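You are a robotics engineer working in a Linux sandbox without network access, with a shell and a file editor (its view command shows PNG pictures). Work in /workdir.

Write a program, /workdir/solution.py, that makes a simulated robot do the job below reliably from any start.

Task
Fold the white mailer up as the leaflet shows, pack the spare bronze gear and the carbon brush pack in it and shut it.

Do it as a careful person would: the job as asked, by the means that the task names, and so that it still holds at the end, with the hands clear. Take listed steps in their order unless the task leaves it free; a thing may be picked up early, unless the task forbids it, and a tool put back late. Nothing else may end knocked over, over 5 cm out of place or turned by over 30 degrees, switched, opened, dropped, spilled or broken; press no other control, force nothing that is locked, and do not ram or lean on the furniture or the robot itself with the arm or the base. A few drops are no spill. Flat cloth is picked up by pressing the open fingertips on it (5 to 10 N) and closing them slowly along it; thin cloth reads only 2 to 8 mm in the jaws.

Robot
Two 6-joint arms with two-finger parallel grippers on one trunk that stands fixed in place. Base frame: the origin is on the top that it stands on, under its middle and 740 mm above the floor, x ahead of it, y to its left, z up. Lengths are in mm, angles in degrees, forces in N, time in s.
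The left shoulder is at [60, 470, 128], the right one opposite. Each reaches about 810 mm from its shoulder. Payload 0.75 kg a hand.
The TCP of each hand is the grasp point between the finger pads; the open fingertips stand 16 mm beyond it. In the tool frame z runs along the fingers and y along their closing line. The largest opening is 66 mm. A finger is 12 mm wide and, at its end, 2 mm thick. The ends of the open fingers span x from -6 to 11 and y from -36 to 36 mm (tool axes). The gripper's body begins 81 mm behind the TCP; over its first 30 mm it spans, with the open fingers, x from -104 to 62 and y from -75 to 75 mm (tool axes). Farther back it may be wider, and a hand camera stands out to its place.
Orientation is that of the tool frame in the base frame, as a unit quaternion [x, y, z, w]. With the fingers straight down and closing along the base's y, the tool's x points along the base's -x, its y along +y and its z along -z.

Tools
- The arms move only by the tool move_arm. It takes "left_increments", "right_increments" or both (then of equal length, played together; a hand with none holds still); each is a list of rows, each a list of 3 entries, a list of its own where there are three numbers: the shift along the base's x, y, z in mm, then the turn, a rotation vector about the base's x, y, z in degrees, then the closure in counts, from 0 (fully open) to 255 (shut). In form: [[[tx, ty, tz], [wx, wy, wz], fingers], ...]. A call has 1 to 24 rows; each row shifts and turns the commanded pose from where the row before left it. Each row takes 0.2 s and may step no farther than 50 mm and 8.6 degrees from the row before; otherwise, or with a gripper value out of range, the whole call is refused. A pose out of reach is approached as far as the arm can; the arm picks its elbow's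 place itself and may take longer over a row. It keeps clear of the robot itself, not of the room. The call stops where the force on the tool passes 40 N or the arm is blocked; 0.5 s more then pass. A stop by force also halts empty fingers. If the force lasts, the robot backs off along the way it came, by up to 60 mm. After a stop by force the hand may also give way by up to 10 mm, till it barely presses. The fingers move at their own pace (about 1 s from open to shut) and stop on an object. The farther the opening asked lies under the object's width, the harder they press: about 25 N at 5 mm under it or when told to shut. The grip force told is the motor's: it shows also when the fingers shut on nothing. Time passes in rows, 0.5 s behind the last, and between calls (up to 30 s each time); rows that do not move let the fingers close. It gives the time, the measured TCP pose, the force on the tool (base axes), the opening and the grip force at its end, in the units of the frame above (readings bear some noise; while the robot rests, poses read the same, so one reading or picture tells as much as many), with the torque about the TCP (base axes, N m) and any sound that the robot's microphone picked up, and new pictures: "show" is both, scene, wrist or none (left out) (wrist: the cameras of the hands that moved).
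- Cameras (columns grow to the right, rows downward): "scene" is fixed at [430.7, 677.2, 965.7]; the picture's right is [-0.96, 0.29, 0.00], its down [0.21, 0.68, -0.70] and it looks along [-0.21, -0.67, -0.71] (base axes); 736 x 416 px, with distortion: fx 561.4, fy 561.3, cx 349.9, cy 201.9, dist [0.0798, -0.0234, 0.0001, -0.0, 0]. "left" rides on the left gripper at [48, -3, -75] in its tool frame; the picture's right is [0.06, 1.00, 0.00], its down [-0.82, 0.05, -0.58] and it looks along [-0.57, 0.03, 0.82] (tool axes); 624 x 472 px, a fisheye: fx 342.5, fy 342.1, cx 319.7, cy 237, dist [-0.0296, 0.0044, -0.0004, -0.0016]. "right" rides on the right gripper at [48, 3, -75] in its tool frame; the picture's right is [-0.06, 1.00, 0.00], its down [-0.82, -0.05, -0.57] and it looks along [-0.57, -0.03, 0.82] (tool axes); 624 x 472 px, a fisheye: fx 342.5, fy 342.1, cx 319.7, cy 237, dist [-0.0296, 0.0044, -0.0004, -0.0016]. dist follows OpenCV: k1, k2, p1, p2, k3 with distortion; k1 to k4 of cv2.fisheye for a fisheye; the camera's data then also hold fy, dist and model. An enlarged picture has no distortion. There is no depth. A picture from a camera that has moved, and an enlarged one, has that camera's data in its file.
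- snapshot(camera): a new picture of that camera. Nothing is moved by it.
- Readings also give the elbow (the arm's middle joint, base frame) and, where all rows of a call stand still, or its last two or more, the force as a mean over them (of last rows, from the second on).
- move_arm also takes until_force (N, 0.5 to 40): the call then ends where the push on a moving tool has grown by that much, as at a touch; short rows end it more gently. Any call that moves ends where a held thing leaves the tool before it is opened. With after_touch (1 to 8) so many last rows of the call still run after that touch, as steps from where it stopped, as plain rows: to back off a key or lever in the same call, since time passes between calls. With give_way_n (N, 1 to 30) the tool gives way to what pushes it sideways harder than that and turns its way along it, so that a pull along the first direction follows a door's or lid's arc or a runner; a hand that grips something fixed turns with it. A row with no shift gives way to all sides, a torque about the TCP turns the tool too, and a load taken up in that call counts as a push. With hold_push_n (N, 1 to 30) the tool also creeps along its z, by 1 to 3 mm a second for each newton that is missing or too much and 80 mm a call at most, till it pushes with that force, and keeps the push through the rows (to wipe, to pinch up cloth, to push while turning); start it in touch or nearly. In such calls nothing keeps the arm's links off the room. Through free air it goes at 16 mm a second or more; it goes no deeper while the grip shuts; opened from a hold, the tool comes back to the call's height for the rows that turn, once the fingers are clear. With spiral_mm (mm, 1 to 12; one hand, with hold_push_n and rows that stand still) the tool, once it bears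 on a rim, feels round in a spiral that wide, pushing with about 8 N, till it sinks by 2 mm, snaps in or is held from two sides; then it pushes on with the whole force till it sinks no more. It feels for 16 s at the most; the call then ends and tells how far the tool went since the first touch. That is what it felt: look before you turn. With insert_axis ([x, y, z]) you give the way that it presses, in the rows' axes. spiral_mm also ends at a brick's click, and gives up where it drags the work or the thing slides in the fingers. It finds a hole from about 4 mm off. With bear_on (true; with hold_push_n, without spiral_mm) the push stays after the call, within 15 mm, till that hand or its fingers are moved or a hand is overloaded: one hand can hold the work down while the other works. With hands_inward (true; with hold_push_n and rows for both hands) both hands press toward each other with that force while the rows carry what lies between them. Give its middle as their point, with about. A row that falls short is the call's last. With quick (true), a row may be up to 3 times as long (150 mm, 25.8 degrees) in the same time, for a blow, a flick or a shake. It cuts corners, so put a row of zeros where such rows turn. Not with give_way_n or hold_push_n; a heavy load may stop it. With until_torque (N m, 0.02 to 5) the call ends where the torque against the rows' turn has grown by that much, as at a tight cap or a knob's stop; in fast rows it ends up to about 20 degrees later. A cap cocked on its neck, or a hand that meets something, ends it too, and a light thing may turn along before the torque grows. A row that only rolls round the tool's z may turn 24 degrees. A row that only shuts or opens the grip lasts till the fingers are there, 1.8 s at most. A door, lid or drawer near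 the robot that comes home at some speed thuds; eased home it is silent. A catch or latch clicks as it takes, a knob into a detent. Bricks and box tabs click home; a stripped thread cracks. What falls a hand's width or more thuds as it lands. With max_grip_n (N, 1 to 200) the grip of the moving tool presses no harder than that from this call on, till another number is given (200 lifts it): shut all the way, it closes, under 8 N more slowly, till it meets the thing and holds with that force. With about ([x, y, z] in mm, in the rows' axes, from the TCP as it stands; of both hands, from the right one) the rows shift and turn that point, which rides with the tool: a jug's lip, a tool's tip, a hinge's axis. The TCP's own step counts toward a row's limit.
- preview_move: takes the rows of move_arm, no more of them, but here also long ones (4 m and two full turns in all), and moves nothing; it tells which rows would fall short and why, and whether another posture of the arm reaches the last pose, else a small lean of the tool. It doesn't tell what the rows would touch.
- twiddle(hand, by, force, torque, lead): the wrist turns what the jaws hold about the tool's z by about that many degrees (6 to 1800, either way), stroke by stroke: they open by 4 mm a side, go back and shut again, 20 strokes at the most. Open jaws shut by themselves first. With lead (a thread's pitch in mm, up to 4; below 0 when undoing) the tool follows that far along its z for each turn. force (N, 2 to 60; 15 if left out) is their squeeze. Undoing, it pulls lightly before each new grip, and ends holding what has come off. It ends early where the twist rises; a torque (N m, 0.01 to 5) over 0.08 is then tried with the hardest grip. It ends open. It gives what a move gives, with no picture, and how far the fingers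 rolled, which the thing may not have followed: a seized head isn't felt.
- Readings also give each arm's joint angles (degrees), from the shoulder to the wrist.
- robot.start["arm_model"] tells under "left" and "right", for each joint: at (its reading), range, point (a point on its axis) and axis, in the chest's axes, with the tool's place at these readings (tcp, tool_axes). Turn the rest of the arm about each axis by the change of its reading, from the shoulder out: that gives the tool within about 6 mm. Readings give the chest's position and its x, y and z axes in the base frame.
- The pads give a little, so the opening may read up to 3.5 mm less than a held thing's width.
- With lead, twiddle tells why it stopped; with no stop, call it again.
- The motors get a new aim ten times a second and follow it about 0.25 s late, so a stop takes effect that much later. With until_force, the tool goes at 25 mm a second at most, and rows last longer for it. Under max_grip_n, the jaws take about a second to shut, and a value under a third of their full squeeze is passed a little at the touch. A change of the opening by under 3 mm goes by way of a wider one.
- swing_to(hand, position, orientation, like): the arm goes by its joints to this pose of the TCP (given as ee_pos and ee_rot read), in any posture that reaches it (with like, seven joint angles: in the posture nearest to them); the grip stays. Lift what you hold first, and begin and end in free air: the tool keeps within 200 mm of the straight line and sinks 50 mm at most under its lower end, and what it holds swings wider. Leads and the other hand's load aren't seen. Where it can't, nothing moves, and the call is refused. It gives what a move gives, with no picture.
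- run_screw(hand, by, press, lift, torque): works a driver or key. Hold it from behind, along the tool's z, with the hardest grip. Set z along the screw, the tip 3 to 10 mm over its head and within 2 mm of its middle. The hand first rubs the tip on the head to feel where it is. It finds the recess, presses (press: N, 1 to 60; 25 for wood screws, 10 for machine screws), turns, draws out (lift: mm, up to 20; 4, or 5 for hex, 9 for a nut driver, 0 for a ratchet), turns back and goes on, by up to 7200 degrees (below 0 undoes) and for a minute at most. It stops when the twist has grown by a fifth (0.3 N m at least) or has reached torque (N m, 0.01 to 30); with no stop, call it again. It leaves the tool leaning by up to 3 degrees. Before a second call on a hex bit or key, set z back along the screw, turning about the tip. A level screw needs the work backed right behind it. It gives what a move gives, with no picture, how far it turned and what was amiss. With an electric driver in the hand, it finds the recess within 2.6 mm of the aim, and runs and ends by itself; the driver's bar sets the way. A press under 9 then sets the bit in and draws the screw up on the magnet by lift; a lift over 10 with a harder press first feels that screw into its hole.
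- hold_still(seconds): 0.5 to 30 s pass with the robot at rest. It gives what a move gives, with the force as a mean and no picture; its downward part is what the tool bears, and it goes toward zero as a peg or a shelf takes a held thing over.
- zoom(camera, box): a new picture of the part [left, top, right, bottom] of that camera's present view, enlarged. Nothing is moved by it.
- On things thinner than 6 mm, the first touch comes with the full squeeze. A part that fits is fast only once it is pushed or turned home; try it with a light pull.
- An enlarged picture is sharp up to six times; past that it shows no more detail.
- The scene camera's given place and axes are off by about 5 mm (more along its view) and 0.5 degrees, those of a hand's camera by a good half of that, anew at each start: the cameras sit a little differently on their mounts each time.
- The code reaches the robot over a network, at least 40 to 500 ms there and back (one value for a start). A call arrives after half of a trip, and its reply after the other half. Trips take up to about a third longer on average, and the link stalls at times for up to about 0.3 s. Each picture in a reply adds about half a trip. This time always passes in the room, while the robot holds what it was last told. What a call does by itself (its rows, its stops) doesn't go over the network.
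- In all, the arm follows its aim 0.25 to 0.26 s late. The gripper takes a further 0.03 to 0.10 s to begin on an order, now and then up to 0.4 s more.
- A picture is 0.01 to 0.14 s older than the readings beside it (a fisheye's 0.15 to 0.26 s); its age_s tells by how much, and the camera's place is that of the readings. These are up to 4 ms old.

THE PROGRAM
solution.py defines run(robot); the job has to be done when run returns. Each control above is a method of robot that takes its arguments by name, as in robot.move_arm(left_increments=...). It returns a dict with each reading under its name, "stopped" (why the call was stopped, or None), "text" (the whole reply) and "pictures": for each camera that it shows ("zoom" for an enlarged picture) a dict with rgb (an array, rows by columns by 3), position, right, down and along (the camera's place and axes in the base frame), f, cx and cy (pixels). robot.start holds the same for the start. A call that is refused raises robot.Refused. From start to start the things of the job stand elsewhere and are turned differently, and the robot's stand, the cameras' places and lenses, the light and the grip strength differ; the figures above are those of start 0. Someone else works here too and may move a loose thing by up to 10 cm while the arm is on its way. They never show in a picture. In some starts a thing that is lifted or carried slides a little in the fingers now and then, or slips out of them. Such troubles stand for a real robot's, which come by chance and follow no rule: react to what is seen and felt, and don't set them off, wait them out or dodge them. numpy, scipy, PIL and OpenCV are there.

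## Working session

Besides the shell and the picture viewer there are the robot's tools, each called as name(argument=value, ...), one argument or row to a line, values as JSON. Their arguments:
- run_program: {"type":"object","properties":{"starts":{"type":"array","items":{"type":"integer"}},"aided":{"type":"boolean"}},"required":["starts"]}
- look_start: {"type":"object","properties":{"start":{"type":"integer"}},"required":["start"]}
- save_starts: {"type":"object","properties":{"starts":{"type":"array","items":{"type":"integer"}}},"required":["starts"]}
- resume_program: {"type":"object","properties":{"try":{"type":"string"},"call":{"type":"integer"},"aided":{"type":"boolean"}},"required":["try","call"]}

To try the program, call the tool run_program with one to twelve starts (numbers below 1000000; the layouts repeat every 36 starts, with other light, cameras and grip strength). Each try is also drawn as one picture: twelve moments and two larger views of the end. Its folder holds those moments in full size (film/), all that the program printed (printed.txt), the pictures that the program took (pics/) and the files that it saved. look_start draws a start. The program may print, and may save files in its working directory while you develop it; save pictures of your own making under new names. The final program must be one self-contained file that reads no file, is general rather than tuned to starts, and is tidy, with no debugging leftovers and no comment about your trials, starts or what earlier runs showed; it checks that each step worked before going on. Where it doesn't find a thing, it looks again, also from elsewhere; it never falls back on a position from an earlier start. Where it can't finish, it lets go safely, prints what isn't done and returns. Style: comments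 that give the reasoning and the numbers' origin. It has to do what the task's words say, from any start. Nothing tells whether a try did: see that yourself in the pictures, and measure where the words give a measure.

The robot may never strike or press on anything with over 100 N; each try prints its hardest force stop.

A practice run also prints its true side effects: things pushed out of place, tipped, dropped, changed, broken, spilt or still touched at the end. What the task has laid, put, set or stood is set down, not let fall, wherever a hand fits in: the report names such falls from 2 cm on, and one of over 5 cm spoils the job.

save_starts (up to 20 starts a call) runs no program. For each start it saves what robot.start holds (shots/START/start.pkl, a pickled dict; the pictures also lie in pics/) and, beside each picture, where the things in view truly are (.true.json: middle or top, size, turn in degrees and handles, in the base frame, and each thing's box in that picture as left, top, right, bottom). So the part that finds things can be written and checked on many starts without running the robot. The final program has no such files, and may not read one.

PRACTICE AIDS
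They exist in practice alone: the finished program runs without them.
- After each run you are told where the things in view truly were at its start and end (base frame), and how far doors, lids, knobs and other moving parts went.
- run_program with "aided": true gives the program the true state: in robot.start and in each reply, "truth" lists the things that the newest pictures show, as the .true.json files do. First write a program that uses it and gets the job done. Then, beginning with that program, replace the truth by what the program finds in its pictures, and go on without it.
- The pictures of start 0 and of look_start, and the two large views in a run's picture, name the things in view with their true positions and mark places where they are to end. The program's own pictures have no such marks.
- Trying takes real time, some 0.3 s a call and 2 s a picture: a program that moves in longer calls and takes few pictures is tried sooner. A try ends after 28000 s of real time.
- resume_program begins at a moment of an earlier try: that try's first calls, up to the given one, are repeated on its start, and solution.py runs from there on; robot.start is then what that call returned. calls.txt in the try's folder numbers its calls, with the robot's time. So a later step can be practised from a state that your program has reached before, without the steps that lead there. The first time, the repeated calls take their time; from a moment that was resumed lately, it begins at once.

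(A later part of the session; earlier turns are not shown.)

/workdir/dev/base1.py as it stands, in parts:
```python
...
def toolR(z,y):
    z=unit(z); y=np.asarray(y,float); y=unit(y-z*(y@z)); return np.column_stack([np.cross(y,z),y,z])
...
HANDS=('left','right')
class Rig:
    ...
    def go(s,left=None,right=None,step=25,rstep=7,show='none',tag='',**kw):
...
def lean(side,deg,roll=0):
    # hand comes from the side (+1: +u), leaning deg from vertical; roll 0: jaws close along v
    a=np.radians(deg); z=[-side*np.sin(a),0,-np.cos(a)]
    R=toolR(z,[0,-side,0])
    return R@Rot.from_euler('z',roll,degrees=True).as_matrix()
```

View /tmp/a.png

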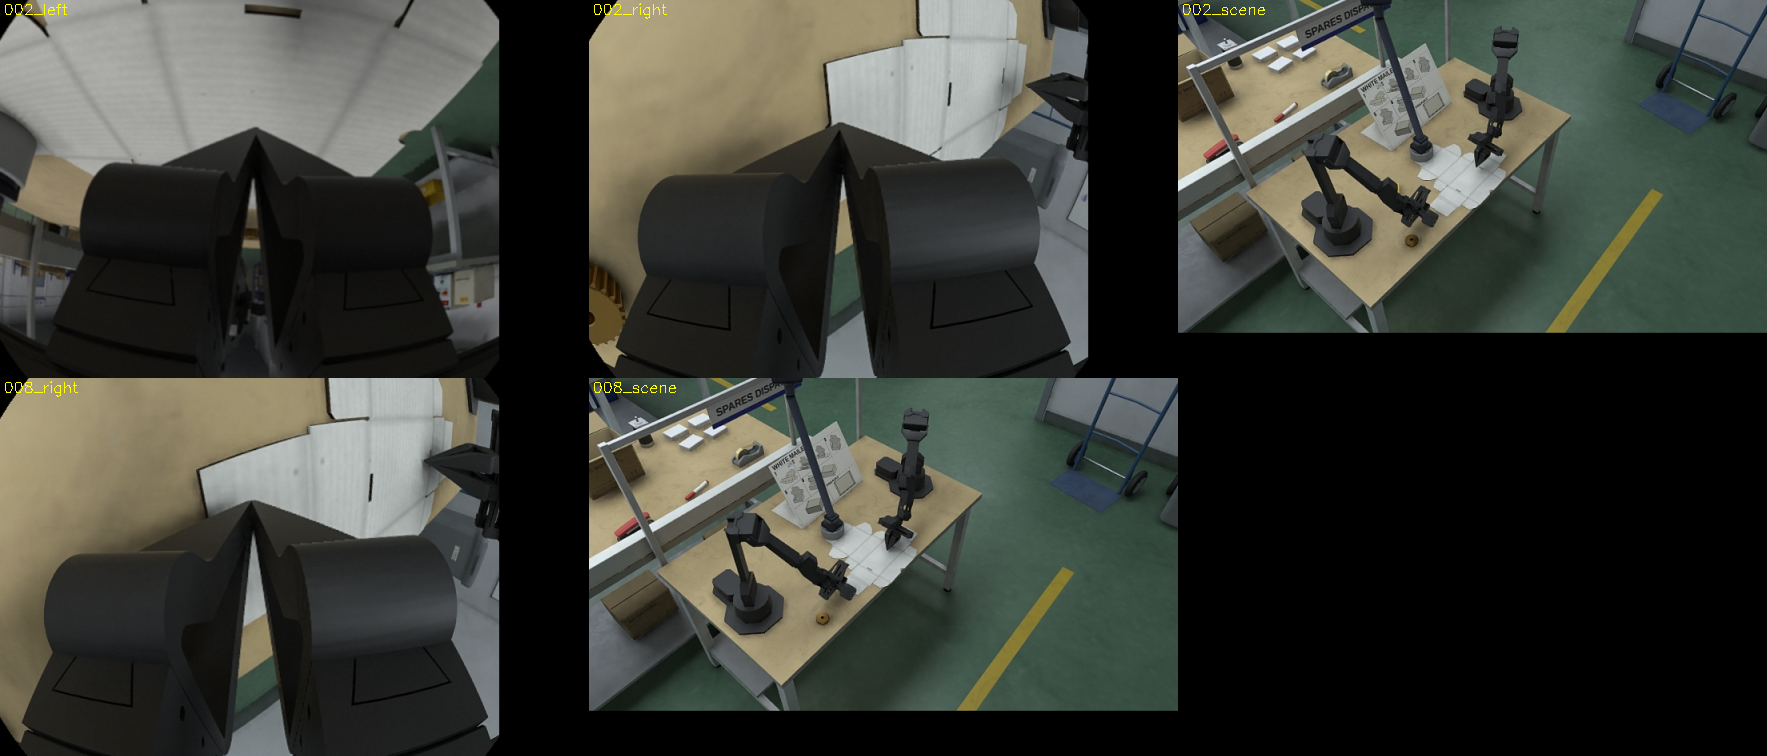

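```bash
cd /workdir
cat dev/base1.py > solution.py; cat >> solution.py <<'E'
def run(robot):
    g=Rig(robot); rng=np.random.default_rng(1); log=[]
    D=toolR([0,0,-1],[0,1,0])
    def park(h):
        s=1 if h=='left' else -1
        g.go(**{h:(g.M.T@(np.array([360,s*400,230])-g.c),g.M.T@D,0)})
    def rec(h):
        d={k:v for k,v in g.last.items() if k not in('text','pictures')}
        d['hand']=h; d['cmd']=g.cmd[h]; d['n']=len(log)
        d['pic']=g.last['pictures'].get(h) if g.last.get('pictures') else None
        log.append(d)
    park('left');park('right')
    for h in HANDS:
        s=1 if h=='left' else -1
        for i in range(26):
            ln=rng.uniform(-5,50); roll=rng.choice([0,0,90,-90,45,-45])*1.0; sw=rng.uniform(-25,25)
            R=Rot.from_euler('x',sw,degrees=True).as_matrix()@lean(s,ln,roll)
            look=R@np.array([-0.25,0,0.97])
            tgt=np.array([s*rng.uniform(0,100),rng.uniform(-50,50),0])
            d=rng.uniform(90,170)/-look[2]
            p=tgt-look*min(d,190)
            p[1]=min(p[1],40); p[2]=max(p[2],80)
            g.go(**{h:(p,R,0)},step=40,rstep=8); rec(h)
            g.go(**{h:(p,R,0)},show='wrist'); rec(h)
        p=np.array([s*60,0,100.]); R=lean(s,25)
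        g.go(**{h:(p,R,0)}); rec(h)
        for ax in range(3):
            for k in [3]*5+[-3]*10+[3]*5:
                p=p.copy(); p[ax]+=k; g.go(**{h:(p,R,0)}); rec(h)
        park(h)
    pickle.dump((robot.start,log),open('log.pkl','wb'))
E
```

```text
(no output)
```

run_program(
  starts=[32,13],
  aided=true,
)

```text
start 32: the program ran to its end; ended at 291 s after 230 calls; force stops 0; side effects: none; picture: runs/007_start32/film.png
truly, at the start (base frame, mm): white mailer middle [247.0, 25.0, 2.0], turned 93.0 degrees; spare bronze gear middle [277.0, -340.0, 8.0], turned -72.0 degrees; white mailer inside top [243.0, 25.0, 3.0], turned 93.0 degrees; carbon brush pack middle [60.0, -215.0, 9.0], turned 138.0 degrees; white mailer front wall middle [325.0, 29.0, 2.0], turned to 0.0 degrees (shut 90.0, open 0.0); white mailer left front ear middle [329.0, -72.0, 2.0], turned to -0.0 degrees (shut 90.0, open 0.0); white mailer left outer wall middle [253.0, -87.0, 2.0], turned to -0.0 degrees (shut 90.0, open 0.0); white mailer left wall top middle [254.0, -119.0, 2.0], turned to -0.0 degrees (shut 90.0, open 0.0); white mailer back wall middle [169.0, 22.0, 2.0], turned to -0.0 degrees (shut 90.0, open 0.0); white mailer left back ear middle [176.0, -79.0, 2.0], turned to 0.0 degrees (shut 90.0, open 0.0); white mailer left inner wall middle [256.0, -151.0, 2.0], turned to -0.0 degrees (shut 90.0, open 0.0); white mailer right front ear middle [319.0, 130.0, 2.0], turned to -0.0 degrees (shut 90.0, open 0.0); white mailer right outer wall middle [242.0, 138.0, 2.0], turned to -0.0 degrees (shut 90.0, open 0.0); white mailer right back ear middle [166.0, 123.0, 2.0], turned to 0.0 degrees (shut 90.0, open 0.0); white mailer right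 wall top middle [240.0, 170.0, 2.0], turned to -0.0 degrees (shut 90.0, open 0.0); white mailer lid middle [93.0, 18.0, 2.0], turned to -0.0 degrees (shut 90.0, open 0.0)
truly, at the end (base frame, mm): white mailer middle [247.0, 25.0, 2.0], turned 93.0 degrees; spare bronze gear middle [277.0, -340.0, 8.0], turned -72.0 degrees; white mailer inside top [243.0, 25.0, 3.0], turned 93.0 degrees; carbon brush pack middle [60.0, -215.0, 9.0], turned 138.0 degrees; white mailer right inner wall middle [239.0, 201.0, 2.0], turned to -0.0 degrees (shut 90.0, open 0.0); white mailer left inner wall middle [256.0, -151.0, 2.0], turned to -0.0 degrees (shut 90.0, open 0.0); white mailer right wall top middle [240.0, 170.0, 2.0], turned to -0.0 degrees (shut 90.0, open 0.0); white mailer right front ear middle [319.0, 130.0, 2.0], turned to -0.0 degrees (shut 90.0, open 0.0); white mailer left wall top middle [254.0, -119.0, 2.0], turned to -0.0 degrees (shut 90.0, open 0.0); white mailer right outer wall middle [242.0, 138.0, 2.0], turned to -0.0 degrees (shut 90.0, open 0.0); white mailer left outer wall middle [253.0, -87.0, 2.0], turned to -0.0 degrees (shut 90.0, open 0.0); white mailer left front ear middle [329.0, -72.0, 2.0], turned to -0.0 degrees (shut 90.0, open 0.0); white mailer right back ear middle [166.0, 123.0, 2.0], turned to 0.0 degrees (shut 90.0, open 0.0); white mailer left back ear middle [176.0, -79.0, 2.0], turned to 0.0 degrees (shut 90.0, open 0.0); white mailer front wall middle [325.0, 29.0, 2.0], turned to 0.0 degrees (shut 90.0, open 0.0)
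truly, parts that move: white mailer front wall turns from 90 (shut) to 0 (open) degrees: 0 at the start, 0 to 0 on the way, 0 at the end; white mailer left front ear turns from 90 (shut) to 0 (open) degrees: -0 at the start, -0 to -0 on the way, -0 at the end; white mailer left outer wall turns from 90 (shut) to 0 (open) degrees: -0 at the start, -0 to -0 on the way, -0 at the end; white mailer left wall top turns from 90 (shut) to 0 (open) degrees: -0 at the start, -0 to -0 on the way, -0 at the end; white mailer back wall turns from 90 (shut) to 0 (open) degrees: -0 at the start, -0 to -0 on the way, -0 at the end; white mailer left back ear turns from 90 (shut) to 0 (open) degrees: 0 at the start, 0 to 0 on the way, 0 at the end; white mailer left inner wall turns from 90 (shut) to 0 (open) degrees: -0 at the start, -0 to -0 on the way, -0 at the end; white mailer right front ear turns from 90 (shut) to 0 (open) degrees: -0 at the start, -0 to -0 on the way, -0 at the end
.   44.9 -13.9] F[10. -5. -1.]
[259.7]  r tip[-67.   60.3  86. ] e[ -5.9  47.4 -13.8] F[ 3. -1. -2.]
[260.5]  r tip[-68.5  57.5  86. ] e[ -7.3  47.6 -13.8] F[-3.  3. -3.]
[261.3]  r tip[-68.3  54.6  88. ] e[ -7.2  47.7 -11.8] F[-7.  4. -3.]
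[262.1]  r tip[-68.7  50.9  88.9] e[ -7.7  47.  -10.9] F[-8.  4. -2.]
[262.9]  r tip[-68.1  48.   90.2] e[-7.1 47.1 -9.6] F[-9.  6. -2.]
[263.7]  r tip[-68.5  44.5  90.4] e[-7.5 46.6 -9.4] F[-9.  5. -2.]
[264.5]  r tip[-67.8  41.3  90.5] e[-6.8 46.4 -9.3] F[-9.  4. -1.]
[265.3]  r tip[-68.4  38.1  90.5] e[-7.4 46.2 -9.3] F[-9.  5. -2.]
[266.1]  r tip[-68.5  35.9  90.9] e[-7.5 47.  -8.9] F[-9.  5. -1.]
[266.9]  r tip[-68.2  33.2  89.9] e[-7.2 47.3 -9.9] F[-9.  5. -0.]
[267.6]  r tip[-68.2  32.9  90. ] e[-7.2 44.  -9.8] F[-5.  2. -1.]
[268.4]  r tip[-66.4  36.2  90.2] e[-5.5 44.3 -9.6] F[ 3. -3.  2.]
[269.2]  r tip[-66.3  39.3  88.9] e[ -5.3  44.4 -10.9] F[ 6. -4.  1.]
[270.1]  r tip[-66.6  41.4  87.3] e[ -5.6  43.5 -12.5] F[ 9. -5.  1.]
[270.9]  r tip[-66.6  45.8  84.7] e[ -5.5  44.8 -15.1] F[10. -6. -2.]
[271.6]  r tip[-67.6  45.8  85.1] e[ -6.5  44.8 -17.7] F[ 8. -4. -4.]
[272.5]  r tip[-69.3  46.8  85.9] e[ -8.   45.8 -19.9] F[ 3. -1. -6.]
[273.3]  r tip[-69.4  46.9  88.3] e[ -8.1  45.9 -20.5] F[ 2. -1. -7.]
[274.1]  r tip[-69.9  47.2  91.3] e[ -8.6  46.2 -20.5] F[ 1. -2. -7.]
[274.9]  r tip[-69.8  47.1  93.7] e[ -8.5  46.1 -21.1] F[ 2. -1. -7.]
[275.6]  r tip[-69.3  46.9  94.1] e[ -8.   45.9 -17.7] F[ 4. -2. -3.]
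[276.4]  r tip[-67.7  45.8  94.8] e[ -6.6  44.9 -14. ] F[ 8. -5. -0.]
[277.2]  r tip[-66.8  45.3  94.9] e[ -5.8  44.4 -10.9] F[ 7. -4.  3.]
[278.1]  r tip[-66.6  45.4  93.9] e[-5.6 44.5 -8.9] F[ 5. -3.  3.]
[278.9]  r tip[-66.8  45.4  91.8] e[-5.9 44.5 -8. ] F[ 3. -2.  3.]
[279.7]  r tip[-66.5  45.1  90.6] e[-5.7 44.3 -6.2] F[2. 0. 4.]
[280.5]  r tip[-66.3  45.   88.8] e[-5.4 44.2 -5. ] F[ 0. -1.  4.]
[281.3]  r tip[-66.2  45.1  86.1] e[-5.3 44.3 -4.7] F[ 1. -1.  5.]
[282.1]  r tip[-66.7  45.3  82.8] e[-5.8 44.5 -5. ] F[-0.  0.  4.]
[282.9]  r tip[-66.4  45.   80.2] e[-5.6 44.2 -4.6] F[ 2. -1.  5.]
[283.6]  r tip[-67.3  46.   79.4] e[-6.4 45.2 -8.4] F[ 0. -0. -0.]
[284.4]  r tip[-68.9  46.9  79. ] e[ -7.9  46.  -11.8] F[-5.  3. -3.]
[285.2]  r tip[-69.4  47.3  79.5] e[ -8.3  46.4 -14.3] F[-5.  2. -3.]
[286.0]  r tip[-70.   47.6  80.1] e[ -8.8  46.6 -16.7] F[-2. -0. -5.]
[286.8]  r tip[-69.2  47.5  82.7] e[ -8.   46.5 -17.1] F[-1.  0. -4.]
[290.8]  r tip[-433.1  -41.5  224.5] e[-3.5 48.2 -5.7] F[-1.  8. -6.]

start 13: the program ran to its end; ended at 298 s after 230 calls; force stops 0; side effects: none; picture: runs/007_start13/film.png
truly, at the start (base frame, mm): white mailer middle [237.0, 1.0, 2.0], turned 68.0 degrees; spare bronze gear middle [192.0, -319.0, 8.0], turned 16.0 degrees; white mailer inside top [234.0, 2.0, 3.0], turned 68.0 degrees; carbon brush pack middle [15.0, -268.0, 9.0], turned 66.0 degrees; white mailer right inner wall middle [305.0, 164.0, 2.0], turned to -0.0 degrees (shut 90.0, open 0.0); white mailer right wall top middle [293.0, 135.0, 2.0], turned to -0.0 degrees (shut 90.0, open 0.0); white mailer left front ear middle [270.0, -122.0, 2.0], turned to -0.0 degrees (shut 90.0, open 0.0)
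truly, at the end (base frame, mm): white mailer middle [237.0, 1.0, 2.0], turned 68.0 degrees; spare bronze gear middle [192.0, -319.0, 8.0], turned 16.0 degrees; white mailer inside top [234.0, 2.0, 3.0], turned 68.0 degrees; carbon brush pack middle [15.0, -268.0, 9.0], turned 66.0 degrees; white mailer right inner wall middle [305.0, 164.0, 2.0], turned to -0.0 degrees (shut 90.0, open 0.0); white mailer right wall top middle [293.0, 135.0, 2.0], turned to -0.0 degrees (shut 90.0, open 0.0); white mailer left front ear middle [270.0, -122.0, 2.0], turned to -0.0 degrees (shut 90.0, open 0.0); white mailer left inner wall middle [170.0, -162.0, 2.0], turned to -0.0 degrees (shut 90.0, open 0.0); white mailer right outer wall middle [280.0, 105.0, 2.0], turned to -0.0 degrees (shut 90.0, open 0.0); white mailer left wall top middle [182.0, -133.0, 2.0], turned to -0.0 degrees (shut 90.0, open 0.0); white mailer right back ear middle [205.0, 124.0, 2.0], turned to 0.0 degrees (shut 90.0, open 0.0); white mailer right front ear middle [347.0, 65.0, 2.0], turned to -0.0 degrees (shut 90.0, open 0.0); white mailer left outer wall middle [195.0, -103.0, 2.0], turned to -0.0 degrees (shut 90.0, open 0.0); white mailer right lid wing middle [130.0, 146.0, 2.0], turned to 0.0 degrees (shut 90.0, open 0.0); white mailer front wall middle [309.0, -29.0, 2.0], turned to 0.0 degrees (shut 90.0, open 0.0)
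truly, parts that move: white mailer right inner wall turns from 90 (shut) to 0 (open) degrees: -0 at the start, -0 to -0 on the way, -0 at the end; white mailer right wall top turns from 90 (shut) to 0 (open) degrees: -0 at the start, -0 to -0 on the way, -0 at the end; white mailer left front ear turns from 90 (shut) to 0 (open) degrees: -0 at the start, -0 to -0 on the way, -0 at the end; white mailer right outer wall turns from 90 (shut) to 0 (open) degrees: -0 at the start, -0 to -0 on the way, -0 at the end; white mailer right back ear turns from 90 (shut) to 0 (open) degrees: 0 at the start, 0 to 0 on the way, 0 at the end; white mailer right front ear turns from 90 (shut) to 0 (open) degrees: -0 at the start, -0 to -0 on the way, -0 at the end; white mailer right lid wing turns from 90 (shut) to 0 (open) degrees: 0 at the start, 0 to 0 on the way, 0 at the end; white mailer left inner wall turns from 90 (shut) to 0 (open) degrees: -0 at the start, -0 to -0 on the way, -0 at the end
F[-9. -2. -2.]
[265.1]  r tip[-61.1  14.2  99.7] e[-1.2 -0.9 -0.4] F[-11.  -1.  -1.]
[266.0]  r tip[-61.2  12.9  98.8] e[-1.2  0.8 -1.2] F[-9. -0. -1.]
[266.8]  r tip[-60.8   9.6  98.8] e[-0.8  0.5 -1.2] F[-4.  1.  1.]
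[267.7]  r tip[-60.5   6.9  98.7] e[-0.5  0.8 -1.3] F[-4. -0.  0.]
[268.5]  r tip[-60.4   3.3  98.8] e[-0.4  0.2 -1.2] F[-4.  1.  1.]
[269.3]  r tip[-60.5   0.1  98.8] e[-0.5  0.1 -1.2] F[-4.  1.  0.]
[270.2]  r tip[-60.1  -2.3  98.7] e[-0.1  0.6 -1.3] F[-4.  1. -0.]
[271.0]  r tip[-60.   -5.2  98.8] e[-0.   0.7 -1.2] F[-4.  0.  0.]
[271.9]  r tip[-60.2  -7.9  98.5] e[-0.2  1.1 -1.5] F[0. 0. 1.]
[272.7]  r tip[-60.  -10.9  98.9] e[ 0.   1.  -1.1] F[-4.  1.  0.]
[273.5]  r tip[-59.9 -13.8  98.7] e[ 0.1  1.2 -1.3] F[-4.  0.  2.]
[274.4]  r tip[-59.9 -12.9  98.8] e[ 0.1 -1.  -1.2] F[-2. -1.  1.]
[275.2]  r tip[-59.9  -9.2  98.6] e[ 0.1 -0.3 -1.4] F[-2. -0.  0.]
[276.0]  r tip[-59.8  -7.1  98.8] e[ 0.2 -1.2 -1.2] F[-2. -1.  1.]
[276.9]  r tip[-59.8  -3.4  98.6] e[ 0.2 -0.4 -1.4] F[-2. -1.  0.]
[277.7]  r tip[-59.9  -0.3  99.1] e[ 0.  -0.4 -1. ] F[-3. -0.  0.]
[278.6]  r tip[-61.1  -0.2  98.5] e[-1.  -0.2 -4.5] F[-4. -0. -3.]
[279.4]  r tip[-61.6  -0.5  99. ] e[-1.4 -0.5 -7. ] F[-3. -1. -4.]
[280.2]  r tip[-61.   -0.6 101.3] e[-0.8 -0.6 -7.7] F[-2. -1. -5.]
[281.1]  r tip[-61.5  -0.7 102.7] e[-1.2 -0.8 -9.3] F[ 1. -1. -6.]
[281.9]  r tip[-61.7  -0.8 103.1] e[ -1.4  -0.8 -11.9] F[ 3. -1. -8.]
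[282.8]  r tip[-61.4  -0.7 103.5] e[-1.1 -0.7 -8.5] F[ 5. -0. -3.]
[283.6]  r tip[-59.1  -0.5 104.6] e[ 1.  -0.5 -4.4] F[ 8.  0. -0.]
[284.4]  r tip[-58.5  -0.4 104.1] e[ 1.5 -0.4 -1.9] F[ 8. -1.  3.]
[285.3]  r tip[-58.6  -0.5 103. ] e[ 1.4 -0.5 -0.1] F[ 5. -1.  4.]
[286.1]  r tip[-5.84e+01 -1.00e-01  1.02e+02] e[ 1.5 -0.1  1.9] F[ 3. -2.  4.]
[286.9]  r tip[-58.6  -0.  100. ] e[ 1.3 -0.1  2.9] F[2. 0. 6.]
[287.8]  r tip[-58.1  -0.1  97.7] e[ 1.8 -0.1  3.6] F[ 1. -1.  4.]
[288.6]  r tip[-58.4   0.   95.3] e[ 1.4 -0.   4.2] F[ 1. -0.  4.]
[289.4]  r tip[-58.5   0.1  91.6] e[1.4 0.1 3.5] F[ 1. -0.  4.]
[290.3]  r tip[-58.2   0.3  89.1] e[1.7 0.3 4. ] F[ 1. -0.  5.]
[291.1]  r tip[-59.4   0.3  87.7] e[ 0.5  0.3 -0.4] F[-2. -0.  0.]
[292.0]  r tip[-61.1   0.1  87.1] e[-1.   0.1 -3.9] F[-5.  0. -3.]
[292.8]  r tip[-62.4  -0.3  87. ] e[-2.2 -0.3 -7. ] F[-3. -1. -7.]
[293.6]  r tip[-62.6  -0.6  88.1] e[-2.4 -0.6 -8.9] F[-1. -1. -7.]
[294.5]  r tip[-61.7   0.   90.8] e[-1.4  0.  -9.2] F[-0.  1. -6.]
[298.3]  r tip[-322.4 -262.5  231.8] e[3.4 1.8 1.8] F[-5.  6. -5.]
```

```bash
cd /workdir; ls runs; grep -c STOP runs/00[78]*/printed.txt; grep -v tip runs/007*/printed.txt | cut -c1-250 | sort | uniq -c | head
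```

```text
003_start25
004_start9
005_start25
006_start32
007_start13
007_start32
runs/007_start13/printed.txt:0
runs/007_start32/printed.txt:0
     52 runs/007_start13/printed.txt:       M[237.0, 1.0, 2.0] y68.0 t0
     52 runs/007_start32/printed.txt:       M[247.0, 25.0, 2.0] y93.0 t0
```

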